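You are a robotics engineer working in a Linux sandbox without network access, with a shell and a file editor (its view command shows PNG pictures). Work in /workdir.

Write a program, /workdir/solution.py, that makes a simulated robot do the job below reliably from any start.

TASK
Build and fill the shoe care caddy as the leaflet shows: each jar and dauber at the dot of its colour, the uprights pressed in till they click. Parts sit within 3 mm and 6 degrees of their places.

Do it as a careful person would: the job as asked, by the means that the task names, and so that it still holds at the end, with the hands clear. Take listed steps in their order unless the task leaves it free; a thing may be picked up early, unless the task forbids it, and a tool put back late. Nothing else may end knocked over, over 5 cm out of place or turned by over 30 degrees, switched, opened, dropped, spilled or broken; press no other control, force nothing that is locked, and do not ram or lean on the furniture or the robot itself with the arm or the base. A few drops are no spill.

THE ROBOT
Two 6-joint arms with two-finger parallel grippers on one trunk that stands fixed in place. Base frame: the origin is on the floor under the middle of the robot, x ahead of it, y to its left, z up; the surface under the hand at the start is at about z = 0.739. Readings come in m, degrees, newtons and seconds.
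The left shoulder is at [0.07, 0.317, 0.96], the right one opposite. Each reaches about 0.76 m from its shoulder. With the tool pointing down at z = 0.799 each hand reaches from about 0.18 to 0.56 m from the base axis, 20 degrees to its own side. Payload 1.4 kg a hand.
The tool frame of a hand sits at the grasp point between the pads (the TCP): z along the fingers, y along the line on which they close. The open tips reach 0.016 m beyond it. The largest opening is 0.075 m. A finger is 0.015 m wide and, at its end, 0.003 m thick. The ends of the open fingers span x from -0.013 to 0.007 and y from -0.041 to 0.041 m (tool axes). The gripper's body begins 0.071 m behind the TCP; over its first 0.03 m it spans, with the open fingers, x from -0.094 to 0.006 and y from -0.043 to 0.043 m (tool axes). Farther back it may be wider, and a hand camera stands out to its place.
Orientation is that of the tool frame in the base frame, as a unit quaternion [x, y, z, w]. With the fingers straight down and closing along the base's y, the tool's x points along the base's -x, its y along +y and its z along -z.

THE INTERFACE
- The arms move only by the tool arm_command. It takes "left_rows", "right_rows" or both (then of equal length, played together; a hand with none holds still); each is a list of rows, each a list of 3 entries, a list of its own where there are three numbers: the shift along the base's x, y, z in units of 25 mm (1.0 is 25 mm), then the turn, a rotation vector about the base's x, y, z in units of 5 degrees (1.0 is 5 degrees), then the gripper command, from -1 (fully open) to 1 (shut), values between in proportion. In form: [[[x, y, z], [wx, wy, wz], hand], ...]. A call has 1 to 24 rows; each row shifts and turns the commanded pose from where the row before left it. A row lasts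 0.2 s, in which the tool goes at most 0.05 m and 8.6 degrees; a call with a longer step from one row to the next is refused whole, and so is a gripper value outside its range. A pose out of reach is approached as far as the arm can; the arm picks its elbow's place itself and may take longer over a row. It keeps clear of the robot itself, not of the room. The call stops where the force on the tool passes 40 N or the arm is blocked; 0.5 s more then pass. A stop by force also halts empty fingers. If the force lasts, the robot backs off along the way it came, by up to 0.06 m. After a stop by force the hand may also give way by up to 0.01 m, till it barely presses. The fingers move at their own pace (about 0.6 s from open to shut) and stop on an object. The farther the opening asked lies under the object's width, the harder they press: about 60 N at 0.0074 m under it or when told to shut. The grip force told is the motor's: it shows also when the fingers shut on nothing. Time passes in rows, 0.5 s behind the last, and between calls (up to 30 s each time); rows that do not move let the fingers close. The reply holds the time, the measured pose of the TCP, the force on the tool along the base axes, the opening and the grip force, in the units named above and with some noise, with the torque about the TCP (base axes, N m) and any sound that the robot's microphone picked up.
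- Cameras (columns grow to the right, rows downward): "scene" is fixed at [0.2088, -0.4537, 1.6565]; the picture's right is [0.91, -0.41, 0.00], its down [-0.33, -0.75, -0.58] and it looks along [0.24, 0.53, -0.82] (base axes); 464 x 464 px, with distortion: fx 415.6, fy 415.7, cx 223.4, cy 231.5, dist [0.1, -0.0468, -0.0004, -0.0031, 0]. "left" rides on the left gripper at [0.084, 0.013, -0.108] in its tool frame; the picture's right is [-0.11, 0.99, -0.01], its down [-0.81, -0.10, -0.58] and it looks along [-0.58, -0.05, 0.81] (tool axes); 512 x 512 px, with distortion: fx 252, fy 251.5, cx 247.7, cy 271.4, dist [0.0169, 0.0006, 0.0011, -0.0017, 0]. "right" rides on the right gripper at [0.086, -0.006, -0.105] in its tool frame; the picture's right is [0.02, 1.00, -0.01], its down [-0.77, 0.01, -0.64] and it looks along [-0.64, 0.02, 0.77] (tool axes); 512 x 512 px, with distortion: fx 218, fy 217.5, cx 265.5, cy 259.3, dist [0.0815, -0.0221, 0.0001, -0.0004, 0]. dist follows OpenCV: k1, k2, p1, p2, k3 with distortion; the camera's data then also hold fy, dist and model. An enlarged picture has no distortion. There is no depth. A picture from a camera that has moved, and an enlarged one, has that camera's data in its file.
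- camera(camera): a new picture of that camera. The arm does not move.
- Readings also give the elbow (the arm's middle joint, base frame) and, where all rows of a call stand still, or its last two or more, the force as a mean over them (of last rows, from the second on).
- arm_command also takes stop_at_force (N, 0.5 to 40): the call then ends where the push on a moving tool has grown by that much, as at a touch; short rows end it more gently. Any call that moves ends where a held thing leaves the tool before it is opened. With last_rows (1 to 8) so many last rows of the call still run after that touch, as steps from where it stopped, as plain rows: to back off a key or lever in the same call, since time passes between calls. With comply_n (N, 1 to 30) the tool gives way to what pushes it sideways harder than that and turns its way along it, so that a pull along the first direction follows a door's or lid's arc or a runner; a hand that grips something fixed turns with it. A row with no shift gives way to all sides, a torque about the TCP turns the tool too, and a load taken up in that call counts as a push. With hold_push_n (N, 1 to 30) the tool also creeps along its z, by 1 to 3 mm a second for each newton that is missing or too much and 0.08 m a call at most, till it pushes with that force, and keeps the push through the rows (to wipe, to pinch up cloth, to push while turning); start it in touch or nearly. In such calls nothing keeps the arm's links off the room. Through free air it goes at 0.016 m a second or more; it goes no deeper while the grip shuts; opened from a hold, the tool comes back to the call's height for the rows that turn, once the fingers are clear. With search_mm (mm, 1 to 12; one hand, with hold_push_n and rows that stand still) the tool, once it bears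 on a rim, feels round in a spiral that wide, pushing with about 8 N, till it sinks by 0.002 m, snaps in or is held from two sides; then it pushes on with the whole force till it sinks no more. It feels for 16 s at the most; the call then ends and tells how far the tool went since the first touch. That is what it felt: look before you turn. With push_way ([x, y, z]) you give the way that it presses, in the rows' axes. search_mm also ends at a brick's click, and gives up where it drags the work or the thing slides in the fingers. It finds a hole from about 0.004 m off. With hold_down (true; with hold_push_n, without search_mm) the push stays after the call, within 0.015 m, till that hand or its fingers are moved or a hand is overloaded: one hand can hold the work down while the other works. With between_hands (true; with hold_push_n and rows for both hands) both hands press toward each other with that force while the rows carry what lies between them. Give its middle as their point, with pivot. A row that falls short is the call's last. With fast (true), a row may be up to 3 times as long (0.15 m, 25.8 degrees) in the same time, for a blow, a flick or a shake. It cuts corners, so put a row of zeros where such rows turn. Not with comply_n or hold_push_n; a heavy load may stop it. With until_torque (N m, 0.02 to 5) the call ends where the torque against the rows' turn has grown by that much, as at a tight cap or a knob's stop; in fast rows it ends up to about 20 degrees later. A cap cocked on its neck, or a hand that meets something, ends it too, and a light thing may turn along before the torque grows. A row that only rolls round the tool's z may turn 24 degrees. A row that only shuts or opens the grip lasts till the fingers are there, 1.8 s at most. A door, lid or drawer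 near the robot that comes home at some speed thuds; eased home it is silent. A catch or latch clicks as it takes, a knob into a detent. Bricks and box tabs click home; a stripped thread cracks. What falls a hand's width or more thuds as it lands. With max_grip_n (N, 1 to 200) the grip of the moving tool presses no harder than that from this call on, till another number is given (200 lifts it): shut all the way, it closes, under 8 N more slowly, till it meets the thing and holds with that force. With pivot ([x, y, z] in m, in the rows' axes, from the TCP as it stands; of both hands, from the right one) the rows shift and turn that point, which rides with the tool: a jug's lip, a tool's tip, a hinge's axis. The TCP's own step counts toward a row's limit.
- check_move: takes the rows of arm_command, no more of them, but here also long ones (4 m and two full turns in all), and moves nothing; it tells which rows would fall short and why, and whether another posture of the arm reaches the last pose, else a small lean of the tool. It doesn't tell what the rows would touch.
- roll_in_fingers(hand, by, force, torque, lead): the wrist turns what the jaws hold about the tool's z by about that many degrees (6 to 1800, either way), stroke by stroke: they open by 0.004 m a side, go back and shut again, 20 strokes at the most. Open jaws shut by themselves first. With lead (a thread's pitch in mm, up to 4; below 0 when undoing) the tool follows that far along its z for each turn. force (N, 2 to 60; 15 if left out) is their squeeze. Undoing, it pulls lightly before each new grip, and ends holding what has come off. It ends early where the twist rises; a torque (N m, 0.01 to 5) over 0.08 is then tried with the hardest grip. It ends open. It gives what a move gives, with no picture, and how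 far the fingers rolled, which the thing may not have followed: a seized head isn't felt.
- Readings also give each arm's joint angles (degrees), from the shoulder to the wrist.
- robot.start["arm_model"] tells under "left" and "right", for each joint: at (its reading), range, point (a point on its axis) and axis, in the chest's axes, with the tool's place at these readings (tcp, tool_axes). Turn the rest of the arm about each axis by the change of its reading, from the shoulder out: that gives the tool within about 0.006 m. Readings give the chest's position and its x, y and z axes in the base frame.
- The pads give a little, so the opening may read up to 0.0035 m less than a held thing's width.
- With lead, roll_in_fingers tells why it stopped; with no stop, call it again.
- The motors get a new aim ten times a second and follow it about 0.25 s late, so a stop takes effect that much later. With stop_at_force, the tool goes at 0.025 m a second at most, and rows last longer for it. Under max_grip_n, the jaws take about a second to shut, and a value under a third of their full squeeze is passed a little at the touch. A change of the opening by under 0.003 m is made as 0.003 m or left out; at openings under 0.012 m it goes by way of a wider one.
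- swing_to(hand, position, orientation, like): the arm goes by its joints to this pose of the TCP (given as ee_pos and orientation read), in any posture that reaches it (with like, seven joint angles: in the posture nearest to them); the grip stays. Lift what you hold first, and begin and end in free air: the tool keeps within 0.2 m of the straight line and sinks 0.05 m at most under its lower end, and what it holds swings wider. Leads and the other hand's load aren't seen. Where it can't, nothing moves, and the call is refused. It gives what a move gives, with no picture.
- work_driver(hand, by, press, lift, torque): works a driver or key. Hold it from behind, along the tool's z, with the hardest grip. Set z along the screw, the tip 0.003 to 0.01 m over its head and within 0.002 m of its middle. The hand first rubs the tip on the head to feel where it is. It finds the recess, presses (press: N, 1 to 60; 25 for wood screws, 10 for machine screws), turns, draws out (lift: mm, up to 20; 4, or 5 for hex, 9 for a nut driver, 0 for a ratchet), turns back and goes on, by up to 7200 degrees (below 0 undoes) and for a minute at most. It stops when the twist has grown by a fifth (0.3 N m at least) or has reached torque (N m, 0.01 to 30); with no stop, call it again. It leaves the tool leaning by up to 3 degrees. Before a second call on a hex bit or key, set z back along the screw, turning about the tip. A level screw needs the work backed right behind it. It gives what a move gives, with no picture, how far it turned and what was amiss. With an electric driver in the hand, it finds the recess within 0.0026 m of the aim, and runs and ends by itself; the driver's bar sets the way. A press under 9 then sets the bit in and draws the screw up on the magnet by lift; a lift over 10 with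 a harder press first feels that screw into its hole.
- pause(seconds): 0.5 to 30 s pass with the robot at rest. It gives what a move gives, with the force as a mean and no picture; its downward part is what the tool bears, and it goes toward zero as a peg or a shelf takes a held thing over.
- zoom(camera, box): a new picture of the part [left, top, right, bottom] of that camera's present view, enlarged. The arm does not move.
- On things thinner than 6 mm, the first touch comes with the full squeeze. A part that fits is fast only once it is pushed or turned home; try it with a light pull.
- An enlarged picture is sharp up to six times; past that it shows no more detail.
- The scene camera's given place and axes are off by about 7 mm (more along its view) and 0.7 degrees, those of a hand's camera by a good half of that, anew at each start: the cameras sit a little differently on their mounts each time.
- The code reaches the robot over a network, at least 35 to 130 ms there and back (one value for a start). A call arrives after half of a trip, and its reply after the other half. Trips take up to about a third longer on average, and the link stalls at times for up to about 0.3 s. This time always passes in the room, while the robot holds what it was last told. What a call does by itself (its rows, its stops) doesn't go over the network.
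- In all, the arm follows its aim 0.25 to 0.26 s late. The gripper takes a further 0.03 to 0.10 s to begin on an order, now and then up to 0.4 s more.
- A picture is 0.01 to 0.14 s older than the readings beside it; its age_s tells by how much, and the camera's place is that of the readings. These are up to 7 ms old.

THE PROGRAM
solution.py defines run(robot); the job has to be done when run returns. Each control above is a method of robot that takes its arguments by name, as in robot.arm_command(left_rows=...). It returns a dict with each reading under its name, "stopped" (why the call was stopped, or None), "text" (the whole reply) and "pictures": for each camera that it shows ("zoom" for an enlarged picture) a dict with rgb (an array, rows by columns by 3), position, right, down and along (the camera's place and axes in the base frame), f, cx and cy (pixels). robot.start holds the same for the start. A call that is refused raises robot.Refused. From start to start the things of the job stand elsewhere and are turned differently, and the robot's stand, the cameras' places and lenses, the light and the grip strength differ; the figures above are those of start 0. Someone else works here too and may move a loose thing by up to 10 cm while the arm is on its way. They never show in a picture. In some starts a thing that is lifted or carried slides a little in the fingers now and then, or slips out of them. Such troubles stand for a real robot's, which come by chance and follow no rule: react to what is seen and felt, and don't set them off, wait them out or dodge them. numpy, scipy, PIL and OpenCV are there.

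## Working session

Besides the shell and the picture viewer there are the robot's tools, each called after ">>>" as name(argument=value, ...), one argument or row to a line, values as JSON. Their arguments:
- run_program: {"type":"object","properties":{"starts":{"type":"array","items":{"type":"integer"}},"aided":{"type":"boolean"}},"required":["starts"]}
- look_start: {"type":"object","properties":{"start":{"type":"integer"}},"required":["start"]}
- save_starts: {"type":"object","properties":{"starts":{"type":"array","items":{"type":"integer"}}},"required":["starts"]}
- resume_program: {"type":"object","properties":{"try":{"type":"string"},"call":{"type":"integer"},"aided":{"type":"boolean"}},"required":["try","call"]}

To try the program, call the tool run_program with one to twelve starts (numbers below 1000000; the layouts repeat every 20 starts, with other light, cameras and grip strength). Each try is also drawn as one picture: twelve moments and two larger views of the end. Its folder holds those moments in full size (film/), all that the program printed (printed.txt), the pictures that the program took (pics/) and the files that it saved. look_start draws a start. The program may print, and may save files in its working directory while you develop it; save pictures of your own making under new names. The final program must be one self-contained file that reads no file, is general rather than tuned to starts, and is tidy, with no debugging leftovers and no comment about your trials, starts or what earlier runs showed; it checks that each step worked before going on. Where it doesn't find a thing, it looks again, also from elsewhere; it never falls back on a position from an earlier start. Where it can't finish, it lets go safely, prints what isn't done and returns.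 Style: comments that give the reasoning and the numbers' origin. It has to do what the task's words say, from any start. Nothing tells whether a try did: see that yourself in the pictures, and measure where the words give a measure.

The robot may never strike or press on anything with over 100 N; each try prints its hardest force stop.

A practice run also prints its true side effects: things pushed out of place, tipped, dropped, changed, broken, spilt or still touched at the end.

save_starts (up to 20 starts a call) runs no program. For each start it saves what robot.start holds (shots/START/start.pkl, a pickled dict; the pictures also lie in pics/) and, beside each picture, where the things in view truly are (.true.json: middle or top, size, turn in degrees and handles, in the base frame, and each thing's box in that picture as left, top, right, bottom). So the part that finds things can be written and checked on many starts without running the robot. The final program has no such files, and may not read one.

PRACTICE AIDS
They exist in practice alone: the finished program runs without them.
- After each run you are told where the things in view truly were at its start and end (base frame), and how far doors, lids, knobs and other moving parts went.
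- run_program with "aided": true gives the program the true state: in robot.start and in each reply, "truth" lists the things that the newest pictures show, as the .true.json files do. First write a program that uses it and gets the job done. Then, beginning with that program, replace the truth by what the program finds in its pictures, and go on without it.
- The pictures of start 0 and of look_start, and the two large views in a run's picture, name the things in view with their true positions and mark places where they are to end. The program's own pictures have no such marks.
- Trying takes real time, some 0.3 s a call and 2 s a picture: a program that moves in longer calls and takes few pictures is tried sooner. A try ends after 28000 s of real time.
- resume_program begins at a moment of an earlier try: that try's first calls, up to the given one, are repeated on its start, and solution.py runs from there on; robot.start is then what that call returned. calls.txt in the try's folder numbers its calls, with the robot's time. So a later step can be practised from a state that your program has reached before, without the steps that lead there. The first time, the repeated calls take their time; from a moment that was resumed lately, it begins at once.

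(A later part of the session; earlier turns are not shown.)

```bash
cd /workdir && cat src/60_find.py
```

```text
# ------------------------------------------------------------------------------------------------
# Finding the parts: colour tells where one may be, and its edges prove it and place it.
# ------------------------------------------------------------------------------------------------
# Typical looks, lit and shaded, taken from pictures: tint (red, blue) and log brightness, each less
# the table's in the same picture, which takes out the light's and the camera's cast.
LOOKS = {"table": [(0, 0, 0), (0, 0, -0.5)],
         "pale": [(0.14, 0.07, 0.2), (0.13, 0.05, -0.3)],
         "black": [(0.12, 0.08, -1.25), (0.13, 0, -2.2)],
         "wood": [(0.35, -0.2, 0.25), (0.46, -0.33, 0), (0.47, -0.42, -0.4), (0.48, -0.53, -1)],
         "dark wood": [(0.33, 0, -0.35), (0.42, -0.12, -0.6), (0.35, -0.15, -1.1)],
         "brown": [(0.58, -0.24, -0.1), (0.66, -0.42, -0.4), (0.65, -0.25, -0.9)],
         "red": [(1, 0.1, -0.2), (1.35, 0.25, -0.1), (1.5, 0.25, -0.8)],
         "blue": [(-0.3, 0.5, -0.4)]}
PAINTS = list(LOOKS)
UNSEEN = 0
# The right shape in the right place matches to 0.8 and more, a wrong one to 0.6 at most.
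FOUND = 0.7
# Tall things hide others, and a small one could be seen in a piece of a large one.
SEARCH_ORDER = ("upright", "bar", "brush", "jar", "dauber", "long divider", "short divider", "peg")
CELL_PLACES = MAP_ORIGIN + CELL * np.moveaxis(np.indices(MAP_CELLS), 0, -1)


def learn_table_colour(room, views):
    """Each camera's colour for the table, from a circle round the box, most of which is bare."""
    points = circle(room.box.pose[:3, 3], room.box.shape.radius + 0.02)
    for arm in room.arms:
        colours = np.vstack([view.colours_at(points)[view.shows(points)]
                             for view in views if view.arm is arm])
        arm.table_tint = np.median(tint(colours), 0)
        arm.table_light = np.median(colours.max(1))


def paint_labels(room, view):
    """For every second pixel, a bit for each paint that it may have; the robot is blanked out."""
    rgb = view.rgb[::2, ::2]
    tints, light = tint(rgb) - view.arm.table_tint, rgb.max(-1) + np.float32(4)
    bare = length(tints) < 0.08
    usual = np.percentile(light[bare], 60) if bare.mean() > 0.05 else view.arm.table_light
    # Shade changes the brightness about five times as much as the tint.
    features = np.dstack([tints, 0.2 * np.log(light / usual)])
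    misses = np.array([np.min([length(features - np.float32(look) * np.float32((1, 1, 0.2)))
                               for look in looks], 0) for looks in LOOKS.values()])
    # Woods differ among themselves as much as from the brown cream, so a near second counts too.
    slack = np.reshape([0.12 * (paint in ("wood", "brown")) for paint in PAINTS], (-1, 1, 1))
    labels = np.packbits(misses <= misses.min(0) + slack, axis=0, bitorder="little")[0]
    coarse = np.arange(3, view.size, 8)
    blocked = ~in_sight(view.pose[:3, 3], view.on_level(grid(coarse, coarse), room.table + 0.02),
                        view.balls, [room.stand])
    blocked = ndimage.binary_dilation(blocked.reshape(len(coarse), -1).T, iterations=2)
    labels[cv2.resize(blocked.astype(np.uint8), labels.shape) > 0] = UNSEEN
    return labels


def onto_map(view, picture, height, interpolation):
    """A picture from this view, of any size, as it falls on the map cells at this height."""
    plane = np.array([(0, CELL, 0, 0), (CELL, 0, 0, 0), (*MAP_ORIGIN, height, 1)]).T
    local = (inverse(view.pose) @ plane)[:3]
    lens = np.array([(view.focal, 0, view.centre[0]), (0, view.focal, view.centre[1]),
                     (0, 0, view.size / len(picture))])
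    cells = cv2.warpPerspective(picture, lens @ local, MAP_CELLS[::-1], borderValue=UNSEEN,
                                flags=interpolation | cv2.WARP_INVERSE_MAP)
    rows, columns = np.ogrid[:MAP_CELLS[0], :MAP_CELLS[1]]
    cells[local[Z, 0] * columns < -local[Z, 1] * rows - local[Z, 2]] = UNSEEN   # behind the camera
    return cells


class Overview:
    """Views laid over each other on level planes. They agree where a surface lies in the plane."""

    def __init__(self, room, views):
        self.room, self.views = room, list(views)
        for view in views:
            if view.labels is None:
                view.labels = paint_labels(room, view)

    def layer(self, view, height, hiding):
        """The view's labels on the map cells at this height, but for those behind the given things."""
        layer = onto_map(view, view.labels, height, cv2.INTER_NEAREST)
        eye = view.pose[:3, 3]
        for corners in (apply(thing.pose, solid) for thing in hiding for solid in thing.shape.solids):
            if height < corners[:, Z].max() < eye[Z] - 0.01:
                stretch = (eye[Z] - height) / (eye[Z] - np.maximum(corners[:, 2:], height))
                fill_cells(layer, eye + stretch * (corners - eye), UNSEEN)
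        return layer

    def share(self, paint, heights, hiding, if_unseen):
        """For each map cell, the share of the views that see this paint there at all these heights."""
        layers = np.array([[self.layer(view, height, hiding) for height in heights] for view in self.views])
        return (((layers >> PAINTS.index(paint) & 1).all(1).sum(0, np.float32) + 0.5 * if_unseen)
                / ((layers != UNSEEN).all(1).sum(0, np.float32) + 0.5))

    def edges_on_table(self):
        """The places and normals of the edges at the table's height; others blur in the mean."""
        slopes, count = np.zeros((2, *MAP_CELLS, 3), np.float32), np.full((*MAP_CELLS, 1), 0.5)
        for view in self.views:
            shown = self.layer(view, self.room.table, self.room.things()) != UNSEEN
            shown = cv2.erode(shown.astype(np.uint8), np.ones((9, 9)))[..., None]
            top = onto_map(view, np.log(view.rgb + np.float32(8)), self.room.table, cv2.INTER_LINEAR)
            for slope, order in zip(slopes, ((0, 1), (1, 0))):
                slope += shown * cv2.Sobel(top, -1, *order, ksize=5)
            count += shown
        # This filter gives 48 for a step of 1, so the thresholds are contrasts of 4 and 8 per cent.
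        edges = cv2.Canny(*(100 * slopes[::-1] / count).astype(np.int16), 4 * 48, 8 * 48, L2gradient=True) > 0
        slopes = slopes[:, edges]
        strongest = np.hypot(*slopes).argmax(1)
        return CELL_PLACES[edges], unit(slopes[:, np.arange(len(strongest)), strongest].T)

    def guesses(self, part, rest, count):
        """The likeliest poses for a part resting this way, with a score of up to 1 for each."""
        shape = part.shape
        rest = shift(place(rest, shape.middle) * (-1, -1, 0) + self.room.table * UP) @ rest
        reach = np.arange(-int(shape.radius / CELL) - 6, int(shape.radius / CELL) + 7) * CELL
        plan = grid(reach, reach)

        def inside(height, paint=None):
            points = apply(inverse(rest), np.c_[plan, np.full(len(plan), height)])
            chosen = [paint in (None, each) for each in shape.paints]
            return (shape.distances(points)[:, chosen] < 0).any(1)

        # Cut each piece a little under its top: its paint should fill the cut and end at its rim.
        # On that plane its sides smear towards the camera, and on a lower one away from it, so what
        # both planes have in common is the cut alone.
        floor = self.room.table + part.kind.rack * part.racked
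        spans = [np.maximum(apply(rest, solid)[:, Z], floor) for solid in shape.solids]
        hiding, cuts = self.room.things([part]), []
        for paint, top, bottom in {(paint, round(z.max(), 3), round(z.min(), 3))
                                   for paint, z in zip(shape.paints, spans) if paint}:
            high = max(top - 4 * MM, (top + bottom) / 2)
            cut = inside(high, paint)
            if (cut & ~inside(high + 8 * MM)).sum() > 0.25 * cut.sum():
                away = ndimage.distance_transform_edt(~cut.reshape(len(reach), -1)).ravel() * CELL
                share = self.share(part.colour if paint == "cream" else paint,
                                   (high, max(bottom + top - high, high - 20 * MM)), hiding, 0.35)
                cuts.append((share, plan[cut], plan[(away > 4 * MM) & (away < 10 * MM)]))

        # Only places that put the largest cut's middle on the right paint are scored.
        share, cut, _ = max(cuts, key=lambda each: len(each[1]))
        stride = 1 if len(cut) < 400 else 2
        likely = (ndimage.maximum_filter(share, 3) > 0.4) & ~footprints(hiding, 0)
        places = CELL_PLACES[::stride, ::stride][likely[::stride, ::stride]]
        places = places[beyond(self.room.table_edges, places) < 0.05]
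        alike = len(part.kind.turns) if abs(rest[Z, Z]) > 0.99 else 1
        yaws = np.arange(0, 2 * np.pi / alike, min(4 * MM / shape.radius, 10 * DEG))
        found = []
        for turn in spin(Z, yaws[:1] if alike > 2 else yaws):
            middles = places - turn[:2, :2] @ cut.mean(0)
            scores = np.mean([sign * 2 * plane[cells_at(middles[:, None] + probes[::len(probes) // 40 + 1]
                                                        @ turn[:2, :2].T)].mean(1)
                              for plane, *both in cuts for sign, probes in zip((1, -1), both)], 0)
            for _ in range(count if len(scores) else 0):
                best = np.argmax(scores)
                found.append((scores[best], shift((*middles[best], 0)) @ turn @ rest))
                scores[length(middles - middles[best]) < 0.02] = 0
        guesses = []
        for score, pose in sorted(found, key=lambda guess: -guess[0]):
            if score > 0.15 and all(length(place(pose - other, shape.middle)) > 0.02 for _, other in guesses):
                guesses.append((score, pose))
        return guesses[:count]


def best_views(views, points, hiding, count):
    """The views that show the points largest, from sides as different as may be."""
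    rays = np.array([view.pose[:3, 3] for view in views]) - points.mean(0)
    worth = np.array([view.shows(points, hiding).mean() ** 2 * view.focal for view in views]) / length(rays)
    chosen = []
    while len(chosen) < count and worth.max() > 0:
        best = np.argmax(worth)
        chosen.append(views[best])
        worth *= np.minimum(length(unit(rays) - unit(rays[best])) / 0.4 + 0.05, 1)
        worth[best] = 0
    return chosen


def fit_resting(room, part, views, millimetres, tries):
    """Fits a resting part that is about so far off its pose. Returns the match and the pose.

    From one view, the pose is such that the part lies right for that view's hand, errors and all.
    """
    hiding = room.things(but=[part]) + [room.stand]
    views = best_views(views, apply(part.pose, part.kind.balls[:, :3]), hiding, 5)
    if not views:
        return 0, part.pose
    # Parts in a rack have a little play, and a round part shows no turn about its own axis.
    loose = 1.5 if part.kind.rack else 0.3
    reach = length((part.corners - part.middle)[:, :2]).max()
    yaw = 0.1 if len(part.kind.turns) > 2 and abs(part.pose[Z, Z]) > 0.9 else millimetres * MM / reach / DEG
    link = Link(part.pose, spread((millimetres, millimetres, loose), (loose, loose, yaw)), shift(part.middle))
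    cameras = [Link(view.pose, CAMERA_SPREAD) for view in views]

    def fit_once(tolerance):
        sights = [Sight(view, part.shape, camera, [link], hiding, room.table + part.kind.rack * part.racked + MM)
                  for view, camera in zip(views, cameras)]
        fit(sights, tolerance, 0.5 * MM)
        return match(sights)

    best_of(tries, link, [link, *cameras], lambda: fit_once(np.clip(millimetres / 2, 3, 10) * MM), 0.85)
    if any(twin.kind is part.kind and length(place(link.pose, part.shape.middle) - twin.middle) < 6 * MM
           for twin in room.things(but=[part])):
        return 0, part.pose         # that is another part, which is known already
    return fit_once(MM), (views[0].pose @ inverse(cameras[0].pose) @ link.pose if len(views) == 1 else link.pose)


def search_resting(room, part, views, millimetres):
    """Like fit_resting, but it tries farther off as well unless the match is a good one."""
    fits = []
    for reach in (millimetres, 2 * millimetres + 3):
        if not any(edges > FOUND + 0.08 for edges, _ in fits):
            fits.append(fit_resting(room, part, views, reach, min(3 * reach, 60)))
    return max(fits, key=lambda each: each[0])


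def fit_table_edge(room, views, start, end):
    """The match and the ends of the straight edge that runs near these two points on the table."""
    along = end - start
    pose = shift((*(start + end) / 2, room.table)) @ spin(Z, np.arctan2(along[Y], along[X]))
    shape = Shape(1, Piece([-UP[None]], [np.outer((-0.5, 0.5, 0, 0), (length(along) / MM, 0, 0))]))
    link, hiding = Link(pose, spread((0.01, 10, 0.01), (0.01, 0.01, 1))), room.things() + [room.stand]
    sights = [Sight(view, shape, Link(view.pose, CAMERA_SPREAD / 3), [link], hiding)
              for view in best_views(views, apply(pose, shape.points[::20]), hiding, 6)]

    def fit_once():
        fit(sights, 6 * MM, MM)
        return match(sights)

    return best_of(16, link, [link], fit_once) if sights else 0, apply(link.pose, shape.points[[0, -1]])[:, :2]


def table_ends(room, overview):
    """Where the table may end to the left and the right, by edges alone: a wall may have its colour."""
    places, normals = overview.edges_on_table()
    middle = room.box.middle[:2]

    def edge_lengths(way):
        """How much edge runs square to this way, at each distance from the box."""
        distances = (places[np.abs(normals @ way) > np.cos(12 * DEG)] - middle) @ way
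        return np.convolve(np.histogram(distances, np.arange(0, 1, CELL))[0], np.ones(4), "same") * CELL

    # The front edge is the longest between box and robot; the ends are the last ones square to it.
    front = max(spin(Z, np.arange(125, 235, 0.25) * DEG)[:, :2, X], key=lambda way: edge_lengths(way).max())
    for side in (-1, 1):
        outward = side * front[::-1] * (1, -1)
        for distance in np.flatnonzero(edge_lengths(outward) > 0.2)[-1:]:
            corner = middle + CELL * (distance * outward + edge_lengths(front).argmax() * front)
            yield [corner - 0.65 * front, corner][::side]


def find_walls(room, overview):
    """Walls stand at the table's edges, so the arms keep above the table and the robot's stand."""
    # A wall may look green in spots; only wide patches that most views agree on count as table.
    share = overview.share("table", [room.table], room.things(), room.bare)
    patches, _ = ndimage.label(ndimage.binary_opening(share > 0.6, iterations=5))
    sure = (patches > 0) & (np.bincount(patches.ravel())[patches] * CELL ** 2 > 0.01)
    top = ConvexHull(CELL_PLACES[sure | footprints(room.things(), 15 * MM)])
    # Colour gives the outline only to 15 mm, and jars stand that near a wall, so long sides are fitted.
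    outline = cv2.approxPolyDP(top.points[top.vertices].astype(np.float32), 0.015, True)[:, 0]
    # Things hide much of the table's ends, and these have shown as long edges already.
    for enough, guesses in ((0.52, table_ends(room, overview)), (FOUND, zip(outline, np.roll(outline, -1, 0)))):
        for start, end in guesses:
            # The side that the robot stands at has no wall. Elsewhere a slit of 5 to 8 mm shows.
            if length(end - start) > 0.25 and line_through(start, end)[2] < -0.3:
                edges, ends = fit_table_edge(room, overview.views, start, end)
                if edges > enough:
                    room.sides.append((edges, ends + 5 * MM * line_through(*ends)[:2]))
    # Of all fits of one side the best counts, unless a part lies beyond it.
    middles, points, sides = np.array([thing.middle for thing in room.things()]), [top.points, FREE_AT_FIRST], []
    for _, ends in sorted(room.sides, key=lambda side: -side[0]):
        line = line_through(*ends)
        if all(line[:2] @ side[:2] < 0.7 for side in sides) and beyond(line[None], middles).max() < 0:
            points.append(ends)
            sides.append(line)
    room.table_edges = np.vstack([top.equations, *sides])
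    room.walls = np.vstack([ConvexHull(np.vstack(points)).equations, *sides])


def footprints(things, margin):
    """The map cells that lie under these things or within the margin of them."""
    outside = np.ones(MAP_CELLS, np.uint8)
    for thing in things:
        fill_cells(outside, thing.corners, 0)
    return cv2.distanceTransform(outside, cv2.DIST_L2, 5) <= margin / CELL


def map_clutter(room, overview):
    """Whatever is neither bare table nor a part of the kit is in the way."""
    racked = [part for part in room.things() if part.racked and part.kind.rack]
    bare = ndimage.binary_opening(overview.share("table", [room.table], room.things(), room.bare) > 0.2, iterations=2)
    bare = ndimage.binary_closing(bare | footprints(room.things(racked), 15 * MM), iterations=3)
    # No view reaches the table right behind a part; a patch that ends there is taken to be bare.
    patches, _ = ndimage.label(~bare)
    away = ~footprints(room.things(racked), 0.07) | footprints(racked, 0)
    room.bare = (bare | ~np.isin(patches, patches[away])) & (beyond(room.walls, CELL_PLACES) < 0)
    # Heights are not seen. Rods and boards lie under 35 mm; a wide patch may be the standing leaflet.
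    heights = np.minimum(35 * MM + ndimage.distance_transform_edt(~room.bare) * CELL, TALLEST)
    for part in sorted(racked, key=lambda part: part.kind.rack):
        room.racks[footprints([part], 45 * MM)] = part.kind.rack
    cluttered = ~room.bare & (beyond(room.table_edges, CELL_PLACES) < -15 * MM)
    room.clutter = ndimage.maximum_filter(np.where(room.racks, room.racks, heights) * cluttered, 5)


def close_views(room, part, count=2):
    """Enlarged views of a part from different sides."""
    arm = min(room.free_arms(), key=lambda arm: length(part.middle - arm.shoulder))
    room.park(arm.other)
    points, views = apply(part.pose, part.kind.balls[:, :3]), []
    for _ in range(count):
        go_and_view(room, arm, points, [part], [view.pose[:3, 3] for view in views])
        views.append(arm.look_at(points, 0.03))
    return views


def slot_evidence(room, part, views):
    """Above zero if a short divider's slot shows at the end where its pose has it, else below.

    Through the slot one sees the rack or the table, unlike the wood on both sides of it.
    """
    evidence = 0.0
    for view in views:
        face = np.sign(place(inverse(part.pose), view.pose[:3, 3])[X]) * DIVIDER_THICKNESS / 2
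        spots = grid([face], SHORT_SLOT_Y + np.array([-5.8, -1.7, 0, 1.7, 5.8]), (11.5, 12.3, 13.1))
        ends = [apply(part.pose, spots * (1, end, 1) * room.scale * MM) for end in (1, -1)]
        if view.shows(np.vstack(ends), room.things([part])).all():
            for sign, points in zip((1, -1), ends):
                colours = np.log(view.colours_at(points) + 8).reshape(5, 3, 3).mean(1)
                evidence += sign * length(colours[1:4, None] - colours[[0, 4]]).min(1).mean()
    return evidence


def look_closely(room, part, millimetres, other_views=()):
    """Whether the part rests within about that distance of its pose, which is then corrected."""
    views = close_views(room, part)
    edges, pose = search_resting(room, part, [*views, *other_views], millimetres)
    print("CLOSE", part.name, round(edges, 2), (difference(part.pose, pose) / spread(1, 1)).round()[[0, 1, 5]])
    if edges > FOUND:
        part.pose = pose
        if part.kind.name == "short divider" and not part.done and slot_evidence(room, part, views) < 0:
            part.pose = pose @ spin(Z, np.pi)
    return edges > FOUND


def find_part(room, overview, part, rests):
    """Whether a close look bears out one of the places that the overview suggests for the part."""
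    candidates = []
    for rest in rests:
        part.racked = rest is part.kind.rests[0]
        # Colour does not tell how a standing upright is turned, nor which way round the box is.
        unclear = {"upright": range(0, 180, 30), "box": (0, 180)} if rest[Z, Z] > 0.9 else {}
        turns = spin(Z, np.radians(unclear.get(part.kind.name, [0])))
        for colour, guess in overview.guesses(part, rest, 4):
            fits = []
            for part.pose in guess @ turns:
                fits.append(fit_resting(room, part, overview.views, 3, 1 + 2 // len(turns)))
            edges, pose = max(fits, key=lambda each: each[0])
            # The kit is laid out round its box; far things are more likely to be something else.
            candidates.append((colour + edges - 0.5 * length(part.middle - room.box.middle), pose, part.racked))
    for _, part.pose, part.racked in sorted(candidates, key=lambda candidate: -candidate[0])[:3]:
        with contextlib.suppress(Trouble):
            if look_closely(room, part, 3, overview.views):
                return True
    return False


def is_there(room, overview, part):
    edges, pose = fit_resting(room, part, overview.views, 3, 3)
    if edges > FOUND:
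        part.pose = pose
    return edges > FOUND or look_closely(room, part, 6)


def take_stock(room, views):
    """Checks where everything is, finds what is not there, and maps the free table."""
    overview, box_pose = Overview(room, views), room.box.pose
    find_walls(room, overview)
    if not (is_there(room, overview, room.box) or find_part(room, overview, room.box, room.box.kind.rests)):
        room.box.pose = box_pose
        raise Trouble("the box is not to be found")
    for part in room.things(but=[room.box]):
        if not is_there(room, overview, part):
            part.box, part.pose, part.done = None, None, False
    for rests in (slice(1), slice(None)):       # first as they were laid out, then fallen over too
        for part in sorted(room.parts, key=lambda part: SEARCH_ORDER.index(part.kind.name)):
            if part.pose is None and not find_part(room, overview, part, part.kind.rests[rests]):
                part.pose = None
    find_walls(room, overview)
    map_clutter(room, overview)


def look_everywhere(room, views, count):
    """Surveys the table and takes stock; from more places if a part is still missing."""
    for _ in range(2):
        take_stock(room, survey(room, views, count))
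        if all(part.pose is not None for part in room.parts):
            break
```

```bash
cd /workdir && cat src/65_plan.py src/70_handle.py
```

```text
# ------------------------------------------------------------------------------------------------
# Planning: which hand takes a part, and how. Costs have no unit; 1 is about what a tool that leans
# by 45 degrees costs, and what cannot be done costs infinity.
# ------------------------------------------------------------------------------------------------
BACKED_OFF = shift(-45 * MM * UP)           # along the tool, before a grip and after it
LIFT = 45 * MM * UP                         # clears the deepest rack with room to spare
HOVER = 20 * MM                             # over its seat, where a carried part arrives
LEAVING_GAP = 3 * MM                        # between each open jaw and a part in the box
REGRIP_COST = 3.0

Leg = collections.namedtuple("Leg", "arm grip start end")


def opening_for(grips, in_box):
    return grips["width"] + 2 * LEAVING_GAP if in_box else grips["opening"]


def posture_costs(room, arm, tools, openings, but=None):
    """What it costs to pass through all the tool poses along the first axis.

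    Obstacles count only if a list of those things that do not count is given.
    """
    joints = arm.joints_for(tools)
    spare = arm.room(joints).min(0)
    lean = np.arccos(np.clip(-tools[0, ..., Z, Z], -1, 1))
    costs = np.where(spare > 2 * DEG, 6 * DEG / np.maximum(spare, DEG) + (lean / (45 * DEG)) ** 2, np.inf)
    for mishap in arm.mishaps:
        costs += 3 * np.exp(-(length(joints - mishap).min(0) / (25 * DEG)) ** 2)
    within = np.isfinite(costs)
    if but is not None and within.any():
        parked = arm.other.balls(arm.other.mirrored(PARKED), 0)[FINGER_COUNT:]
        openings = np.broadcast_to(openings, joints.shape[:-1])
        gaps = np.full(within.sum(), 0.05)
        # In batches, to spare memory, and each stage only for those postures that passed the last.
        for postures, widths in zip(joints[:, within], openings[:, within]):
            left = np.flatnonzero(gaps > MM)
            for batch in np.split(left, range(500, len(left), 500)):
                gaps[batch] = np.minimum(gaps[batch], room.clearance(arm, postures[batch], widths[batch], parked, but))
        costs[within] += np.where(gaps > MM, 4 * MM / np.maximum(gaps, MM), np.inf)
    return costs


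class Stop:
    """A pose at which a part is taken or left, with the cost of that for each arm and each grip."""

    def __init__(self, room, part, grips, pose, lift, but=None, in_box=False, stage="holding"):
        self.poses = pose @ part.kind.turns
        tools = self.poses[:, None] @ grips[stage]
        tools = np.stack([tools, shift(lift) @ tools, tools, tools @ BACKED_OFF])
        openings = np.repeat([grips["width"], opening_for(grips, in_box)], 2, 0)[:, None]
        costs = np.array([posture_costs(room, arm, tools, openings, but) for arm in room.arms])
        self.costs, self.best_turn = costs.min(1), costs.argmin(1)

    def pose_for(self, choice):
        """Of the poses that look alike, the one that suits this arm and grip best."""
        return self.poses[self.best_turn[choice]]


def way_out(room, part, pose):
    """The step that frees a part: back the way it came if it is in its seat, else up."""
    seat = room.box.pose @ part.goal
    return seat[:3, :3] @ LIFT if length(pose[:3, 3] - seat[:3, 3]) < part.kind.entry + 5 * MM else LIFT


def taking_stop(room, part, pose, but=None):
    return Stop(room, part, part.kind.grips, pose, way_out(room, part, pose), but, part.box, "taking")


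def seat_stop(room, part, grips, box_pose, but=None):
    seat = box_pose @ part.goal
    return Stop(room, part, grips, seat, seat[:3, Z] * (part.kind.entry + HOVER), but, True)


def present_grip(arm):
    return np.array([(*[inverse(arm.held.in_hand)] * 2, arm.width, arm.width + 10 * MM, 0)], GRIP)


def grip_costs(room, part, grips):
    """The grips' own costs for each arm; the hand's body and camera must keep off the part."""
    own = [Thing(part.name, part.shape, np.eye(4))]
    gaps = np.array([gap_to_things(carry_balls(grips["taking"], arm.hand_balls(0)[FINGER_COUNT:]), own)
                     for arm in room.arms])
    return np.where(gaps > 4 * MM, grips["cost"], np.inf)


def cheapest(costs):
    return np.unravel_index(np.argmin(costs), costs.shape)


def free_space(room, but):
    """How far each map cell is from the nearest thing, clutter or edge of the table; negative in them."""
    free = room.bare & ~footprints(room.things(but) + [room.stand], 0)
    return (ndimage.distance_transform_edt(free) - ndimage.distance_transform_edt(~free)) * CELL


def space_round(space, part, poses):
    return space[cells_at(apply(poses, part.kind.balls[:, :3]))].min(-1)


def free_poses(room, part, rest, margin):
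    """Random poses on the table between the arms that leave this margin round the part."""
    x, y, yaw = RANDOM.uniform((0.18, -0.45, -np.pi), (0.6, 0.45, np.pi), (12000, 3)).T
    centred = shift(place(rest, part.shape.middle) * (-1, -1, 0)) @ rest
    poses = shift(np.c_[x, y, np.full(len(x), room.table)]) @ spin(Z, yaw) @ centred
    return poses[space_round(free_space(room, [part]), part, poses) > margin]


def plan_carry(room, part, holder=None, but=()):
    """The cost of getting a part into its seat, and the first leg of the way.

    The leg ends at the seat (None) if one grip does it all. Else it ends on the table, where the
    part can be taken anew, by either hand.
    """
    grips, but = part.kind.grips, [part, *but]
    if holder:
        grips = np.append(grips, present_grip(holder))
    own = grip_costs(room, part, grips)
    if holder:
        own[:, -1] = np.inf
        taking = np.full(own.shape, np.inf)
        taking[room.arms.index(holder), -1] = 0
    else:
        start = taking_stop(room, part, part.pose, but)
        taking = start.costs + own
    seating = seat_stop(room, part, grips, room.box.pose, but).costs
    options = [(taking + seating, None)]
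    if np.isfinite(taking.min()) and (taking + seating).min() > taking.min() + seating.min() + REGRIP_COST:
        spots = [Stop(room, part, grips, pose, LIFT, but)
                 for pose in free_poses(room, part, part.kind.on_table[0], 25 * MM)[:80]]
        # Work back from the seat: first with one stop on the table, then with two.
        for _ in range(2):
            onward = [spot.costs + REGRIP_COST + (spot.costs + own + seating).min() for spot in spots]
            seating = np.min([seating, *onward], 0)
        options += [(taking + costs, spot) for costs, spot in zip(onward, spots)]
    costs, spot = min(options, key=lambda option: option[0].min())
    choice = cheapest(costs)
    return costs[choice], Leg(room.arms[choice[0]], grips[choice[1]],
                              None if holder else start.pose_for(choice), spot and spot.pose_for(choice))


def slide_path(start, end):
    """Poses along a straight slide on the table, no more than 10 mm and 4 degrees apart."""
    change = difference(start, end)
    shares = np.linspace(0, 1, int(max(length(change[:2]) / 0.01, abs(change[5]) / (4 * DEG))) + 2)
    return (shift(start[:3, 3] + shares[:, None] * change[:3] * (1, 1, 0)) @ spin(Z, shares * change[5])
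            @ shift(-start[:3, 3]) @ start)


def lane_is_free(space, part, start, end):
    """The lane has to be 10 mm wider than the part, or no tighter than where it starts."""
    margins = space_round(space, part, slide_path(start, end))
    return margins.min() > min(margins[0] - 2 * CELL, 10 * MM)


def hold_costs(room, part, holds, poses, but):
    """What it costs each arm to keep each hold through these poses of the part."""
    tools = np.array(poses)[:, None] @ holds["taking"]
    tools = np.vstack([tools, tools[::max(len(tools) - 1, 1)] @ BACKED_OFF])
    return holds["cost"] + [posture_costs(room, arm, tools, holds["opening"], but) + (np.inf if arm.held else 0)
                            for arm in room.arms]


def holds_at(room, part, pose, but):
    """The 400 best holds on a part in this pose, in all its turns that look alike."""
    holds = part.kind.holds[np.isfinite(grip_costs(room, part, part.kind.holds)).all(0)]
    turned_holds = np.tile(holds, len(part.kind.turns))
    turned_holds["taking"] = (part.kind.turns[:, None] @ holds["taking"]).reshape(-1, 4, 4)
    return turned_holds[np.argsort(hold_costs(room, part, turned_holds, [pose], but).min(0))[:400]]


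def tips_on(pose, holds):
    return (pose @ holds["taking"] @ shift(TIP * MM * UP))[..., :3, 3]


def trailing_turn(part, pose, tips, steps):
    """How far a long part swings round, like a trailer, when fingertips on its top draw it along.

    Friction against turning acts, on average, a quarter of its length from its middle.
    """
    levers = (tips - place(pose, part.shape.middle)) * (1, 1, 0)
    rate = length(levers) / (length(levers) ** 2 + (part.shape.size[X] / 4) ** 2)
    angle = np.arctan2(np.cross(levers, steps)[..., Z], (levers * steps).sum(-1))
    return angle - 2 * np.arctan(np.tan(angle / 2) * np.exp(-rate * length(steps)))


def slide_leg(room, part, holds, start, end, but):
    """The cost of a slide with the best arm and hold for it, and that leg."""
    path, tips = slide_path(start, end), tips_on(start, holds)
    costs = hold_costs(room, part, holds, path[np.linspace(0, len(path) - 1, 6).astype(int)], but)
    strays = trailing_turn(part, start, tips, tips_on(end, holds) - tips) - difference(start, end)[5]
    costs[:, (holds["width"] == 0) & (np.abs(strays) > 3 * DEG)] = np.inf
    choice = cheapest(costs)
    return costs[choice], Leg(room.arms[choice[0]], holds[choice[1]], start, end)


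def plan_draw(room, part):
    """The first of one or two slides that bring a far part within easy reach, or None."""
    grips, but = part.kind.grips, [part]
    seating = seat_stop(room, part, grips, room.box.pose, but).costs + grip_costs(room, part, grips)
    seating = np.minimum(seating, seating.min() + REGRIP_COST)

    def cost_of(way, but=None):
        # The part may fall short by a fifth, and it strays on the way, so each 0.15 m counts as 1.
        there, short = [(taking_stop(room, part, end, but).costs + seating).min()
                        for end in (way[-1], shift(0.2 * (way[-2] - way[-1])[:3, 3]) @ way[-1])]
        return np.clip(short, there, there + 4) + len(way) + length(np.diff(way, axis=0)[:, :3, 3]).sum() / 0.15

    def onward(way, count):
        steps = RANDOM.uniform(-0.25, (0.03, 0.25, 0), (count, 3)) * RANDOM.uniform(0.4, 1, (count, 1)) * (1, 1, 0)
        chosen = RANDOM.choice(holds, count)
        tips = tips_on(way[-1], chosen)
        turns = np.where(chosen["width"] > 0, RANDOM.normal(size=count) * 20 * DEG,
                         trailing_turn(part, way[-1], tips, steps))
        ends = shift(tips + steps) @ spin(Z, turns) @ shift(-tips) @ way[-1]
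        return [[*way, end] for end in ends[length(steps) > 0.025] if lane_is_free(space, part, way[-1], end)]

    space, present_cost = free_space(room, but), cost_of([part.pose, part.pose], but)
    holds = holds_at(room, part, part.pose, but)
    straight = onward([part.pose], 500)
    halfway = (way for way in straight[:80] if slide_leg(room, part, holds, *way, but)[0] < np.inf)
    for ways in (straight, (bent for way in itertools.islice(halfway, 30) for bent in onward(way, 60))):
        options = ((cost_of(way, but), *slide_leg(room, part, holds, *way[:2], but))
                   for way in sorted(ways, key=cost_of)[:60])
        # A slide may be clumsy, as nothing has to fit; a quarter of its cost counts.
        options = ((after + slide / 4, leg) for after, slide, leg in options if after + slide < np.inf)
        cost, leg = min(itertools.islice(options, 15), key=lambda option: option[0], default=(np.inf, None))
        if cost + 1.5 < present_cost:
            return leg
        if present_cost < 7:
            break
    return None


def plan_clearing(room, part):
    """An upright that stands under the arm's way to a far part, and a leg that takes it elsewhere."""
    uprights = [each for each in room.things() if each.kind.name == "upright" and not each.done]
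    but = [part, *uprights]
    cost, reach = slide_leg(room, part, holds_at(room, part, part.pose, but), part.pose, part.pose, but)
    balls = reach.arm.balls(reach.arm.joints_for(part.pose @ reach.grip["taking"]), WIDEST)
    upright = min(uprights, key=lambda each: gap_to_things(balls, [each]), default=None)
    if np.isinf(cost) or not upright or gap_to_things(balls, [upright]) > 0.04:
        return None
    # Held by its broad faces, it is put down square in the direction in which it topples easily.
    grips = upright.kind.grips[upright.kind.grips["width"] == upright.kind.grips["width"].min()]
    start = Stop(room, upright, grips, upright.pose, LIFT, [upright])
    poses = free_poses(room, upright, np.eye(4), 30 * MM)
    away = np.minimum(space_round(free_space(room, [upright]), upright, poses),
                      length(poses[:, None, :2, 3] - balls[:, :2]).min(1) - 0.08)
    for pose in poses[np.argsort(-away)[:200]]:
        spot = Stop(room, upright, grips, pose, LIFT, [upright])
        choice = cheapest(start.costs + spot.costs)
        if spot.costs[choice] < 3 and start.costs[choice] < np.inf:
            return upright, Leg(room.arms[choice[0]], grips[choice[1]], start.pose_for(choice), spot.pose_for(choice))
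    return None


def plan_box_move(room):
    """One or two slides that bring the box to where the parts go in with the least trouble."""
    box, space = room.box, free_space(room, [room.box])
    takings = {}
    for part in room.parts:
        if part.pose is not None and not part.done:
            costs = taking_stop(room, part, part.pose, [part, box]).costs
            # A part that is out of reach now will be drawn near, and can then be taken in any way.
            takings[part] = (np.minimum(costs - costs.min(), REGRIP_COST) if costs.min() < np.inf else 0
                             ) + grip_costs(room, part, part.kind.grips)

    def work(pose, but=None):
        return sum(min((costs + seat_stop(room, part, part.kind.grips, pose, but).costs).min(), 50)
                   for part, costs in takings.items())

    poses = free_poses(room, box, np.eye(4), 15 * MM)
    margins = space_round(space, box, poses)
    roomy = [pose for pose in poses[np.argsort(-margins)[:300]] if lane_is_free(space, box, box.pose, pose)]
    stretch = np.maximum(*[length(poses[:, :3, 3] - arm.shoulder) for arm in room.arms])
    ends = poses[np.argsort(stretch)[:120]]
    # All are sifted by reach alone; the best ones then count the stand and the clutter too.
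    ends, kit = sorted(ends, key=work)[:40], room.things()
    costs, present_cost = np.array([work(end, kit) for end in ends]), work(box.pose, kit)
    print("BOX", len(poses), round(present_cost, 1), np.sort(costs)[:2].round(1))
    for index in np.argsort(costs)[:np.sum(costs < present_cost - 3)]:
        for halts in [[], *([pose] for pose in roomy[:60])]:
            way = list(itertools.pairwise([box.pose, *halts, ends[index]]))
            if lane_is_free(space, box, *way[-1]):
                prices, legs = zip(*[slide_leg(room, box, holds_at(room, box, start, [box]), start, end, [box])
                                     for start, end in way])
                if max(prices) < 5:
                    return legs
    return []
# ------------------------------------------------------------------------------------------------
# Taking parts, sliding them and putting them down.
# ------------------------------------------------------------------------------------------------
ABOVE_TOUCH = shift(6 * MM * UP)     # the corners of leaning fingertips reach 4 mm below their middle


def close_in(room, part, leg):
    """Brings the open hand to the grip, after a last look at the part from just before it."""
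    arm, grip, part.pose = leg.arm, leg.grip["taking"], leg.start
    room.park(arm.other)
    arm.opening = opening_for(leg.grip, part.box)
    room.travel(arm, arm.joints_for(part.pose @ grip @ BACKED_OFF))
    arm.settle(part.pose @ grip @ BACKED_OFF, 3 * MM)
    # Stretched out low, far from the postures of its calibration, the arm may be 8 mm off.
    edges, pose = search_resting(room, part, [arm.look_at(part.corners, 0.02)], 2)
    print("LAST LOOK", round(edges, 2), (difference(part.pose, pose) / spread(1, 1)).round(1))
    moved = length((pose - part.pose)[:3, 3])
    if edges > 0.6:
        part.pose = pose
    if edges <= 0.6 or moved > 15 * MM:
        raise Trouble(f"the {part.name} is not where it was")
    arm.settle(pose @ grip @ BACKED_OFF, 4 * MM)
    arm.glide(pose @ grip @ shift(-18 * MM * UP))
    if leg.grip["width"]:
        arm.settle(pose @ grip @ shift(-10 * MM * UP), 2 * MM)


def grasp(arm, part, grip):
    arm.settle(part.pose @ grip["taking"])
    arm.set_jaws(0)
    print("GRASP", round(arm.width * 1000, 1), round(grip["width"] * 1000, 1))
    # The pads give, so the opening reads up to 3.5 mm short.
    if not max(0.75 * grip["width"] - 2 * MM, 1.5 * MM) < arm.width < grip["width"] + 4 * MM:
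        raise arm.mishap(f"the jaws closed to {arm.width / MM:.0f} mm, which is not the {part.name}")
    arm.held, part.in_hand = part, inverse(grip["holding"])


def let_go(arm, opening=13 * MM):
    arm.held = None
    arm.set_jaws(max(arm.width + 2 * LEAVING_GAP + 2 * MM, opening))
    arm.glide(arm.tool @ BACKED_OFF)


def pick_up(room, part, leg):
    close_in(room, part, leg)
    grasp(leg.arm, part, leg.grip)
    part.racked = False
    part.tie_to(None)
    start, lift = leg.arm.tool, way_out(room, part, part.pose)
    # In short stages, each aimed anew, so that the part does not cant in its rack and lift it.
    for share in (0.15, 0.3, 0.55, 1):
        leg.arm.glide(shift(share * lift) @ start, 5 * MM)


def put_down(room, part, leg):
    arm = leg.arm
    room.park(arm.other)
    room.travel(arm, arm.joints_for(shift(LIFT) @ leg.end @ inverse(part.in_hand)))
    arm.settle(shift(8 * MM * UP) @ leg.end @ inverse(part.in_hand), 1.5 * MM)
    # The part may have slid in the fingers, so it is lowered till the arm stops following.
    free_lead = arm.lead
    for _ in range(12):
        if (arm.lead - free_lead)[Z] > -6 * MM:
            arm.glide(shift(-4 * MM * UP) @ arm.tool, 2 * MM)
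    arm.play([advance(arm.stated_tool, free_lead)])
    part.pose = leg.end
    let_go(arm)


def set_aside(room, arm):
    """Lays what the hand holds on a free spot: so that it rests if the grip allows, else as it hangs."""
    part, grip, choice = arm.held, present_grip(arm), (room.arms.index(arm), 0)
    hanging = arm.tool @ part.in_hand
    for rests in (part.kind.on_table, [shift(-apply(hanging, part.shape.corners)[:, Z].min() * UP) @ hanging]):
        spots = [Stop(room, part, grip, pose, LIFT, [part])
                 for rest in rests for pose in free_poses(room, part, rest, 25 * MM)[:60]]
        spot = min(spots, key=lambda spot: spot.costs[choice], default=None)
        if spot and spot.costs[choice] < np.inf:
            return put_down(room, part, Leg(arm, grip[0], None, spot.pose_for(choice)))
    raise Trouble(f"there is no place to lay the {part.name}")


def back_away(room, arm):
    """Gets a hand clear after a step has failed, and notes if it has lost its part."""
    if arm.held and arm.width < 1.5 * MM:
        arm.held.pose, arm.held = None, None
    if room.route_clearance(arm, arm.joints) < 8 * MM or (arm.opening == 0 and not arm.held):
        if arm.held:
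            arm.glide(shift(way_out(room, arm.held, arm.tool @ arm.held.in_hand)) @ arm.tool)
        else:
            let_go(arm)


def slide(room, part, leg):
    arm, hold = leg.arm, leg.grip["taking"]
    close_in(room, part, leg)
    if leg.grip["width"]:
        grasp(arm, part, leg.grip)
        # Rolled jaws tilt what they hold onto its rim, and that lifts the hand.
        raised = shift(max(difference(part.pose @ hold, arm.tool)[Z], 0) * UP + 2 * MM * UP)
        path = slide_path(part.pose, leg.end)
        for pose in [*path[::4], path[-1], path[-1]]:
            arm.glide(raised @ pose @ hold)
        arm.glide(shift(-2 * MM * UP) @ arm.tool)
        let_go(arm, leg.grip["opening"])
    else:
        arm.settle(ABOVE_TOUCH @ part.pose @ hold, 1.5 * MM)
        # 8 N is well over the joints' friction; about half of that is then needed to draw.
        down, along = -8 * UP, 3 * unit(difference(part.pose, leg.end)[:3])
        postures = arm.joints_for(slide_path(part.pose, leg.end) @ hold)
        arm.play([*(arm.pressing(postures[0], share * down) for share in (0.3, 0.6, 1, 1)),
                  *(arm.pressing(joints, down + along) for joints in postures),
                  *(arm.pressing(postures[-1], share * down) for share in (1, 1, 0.5, 0))])
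        arm.glide(shift(30 * MM * UP) @ arm.tool)
    part.pose = leg.end
```

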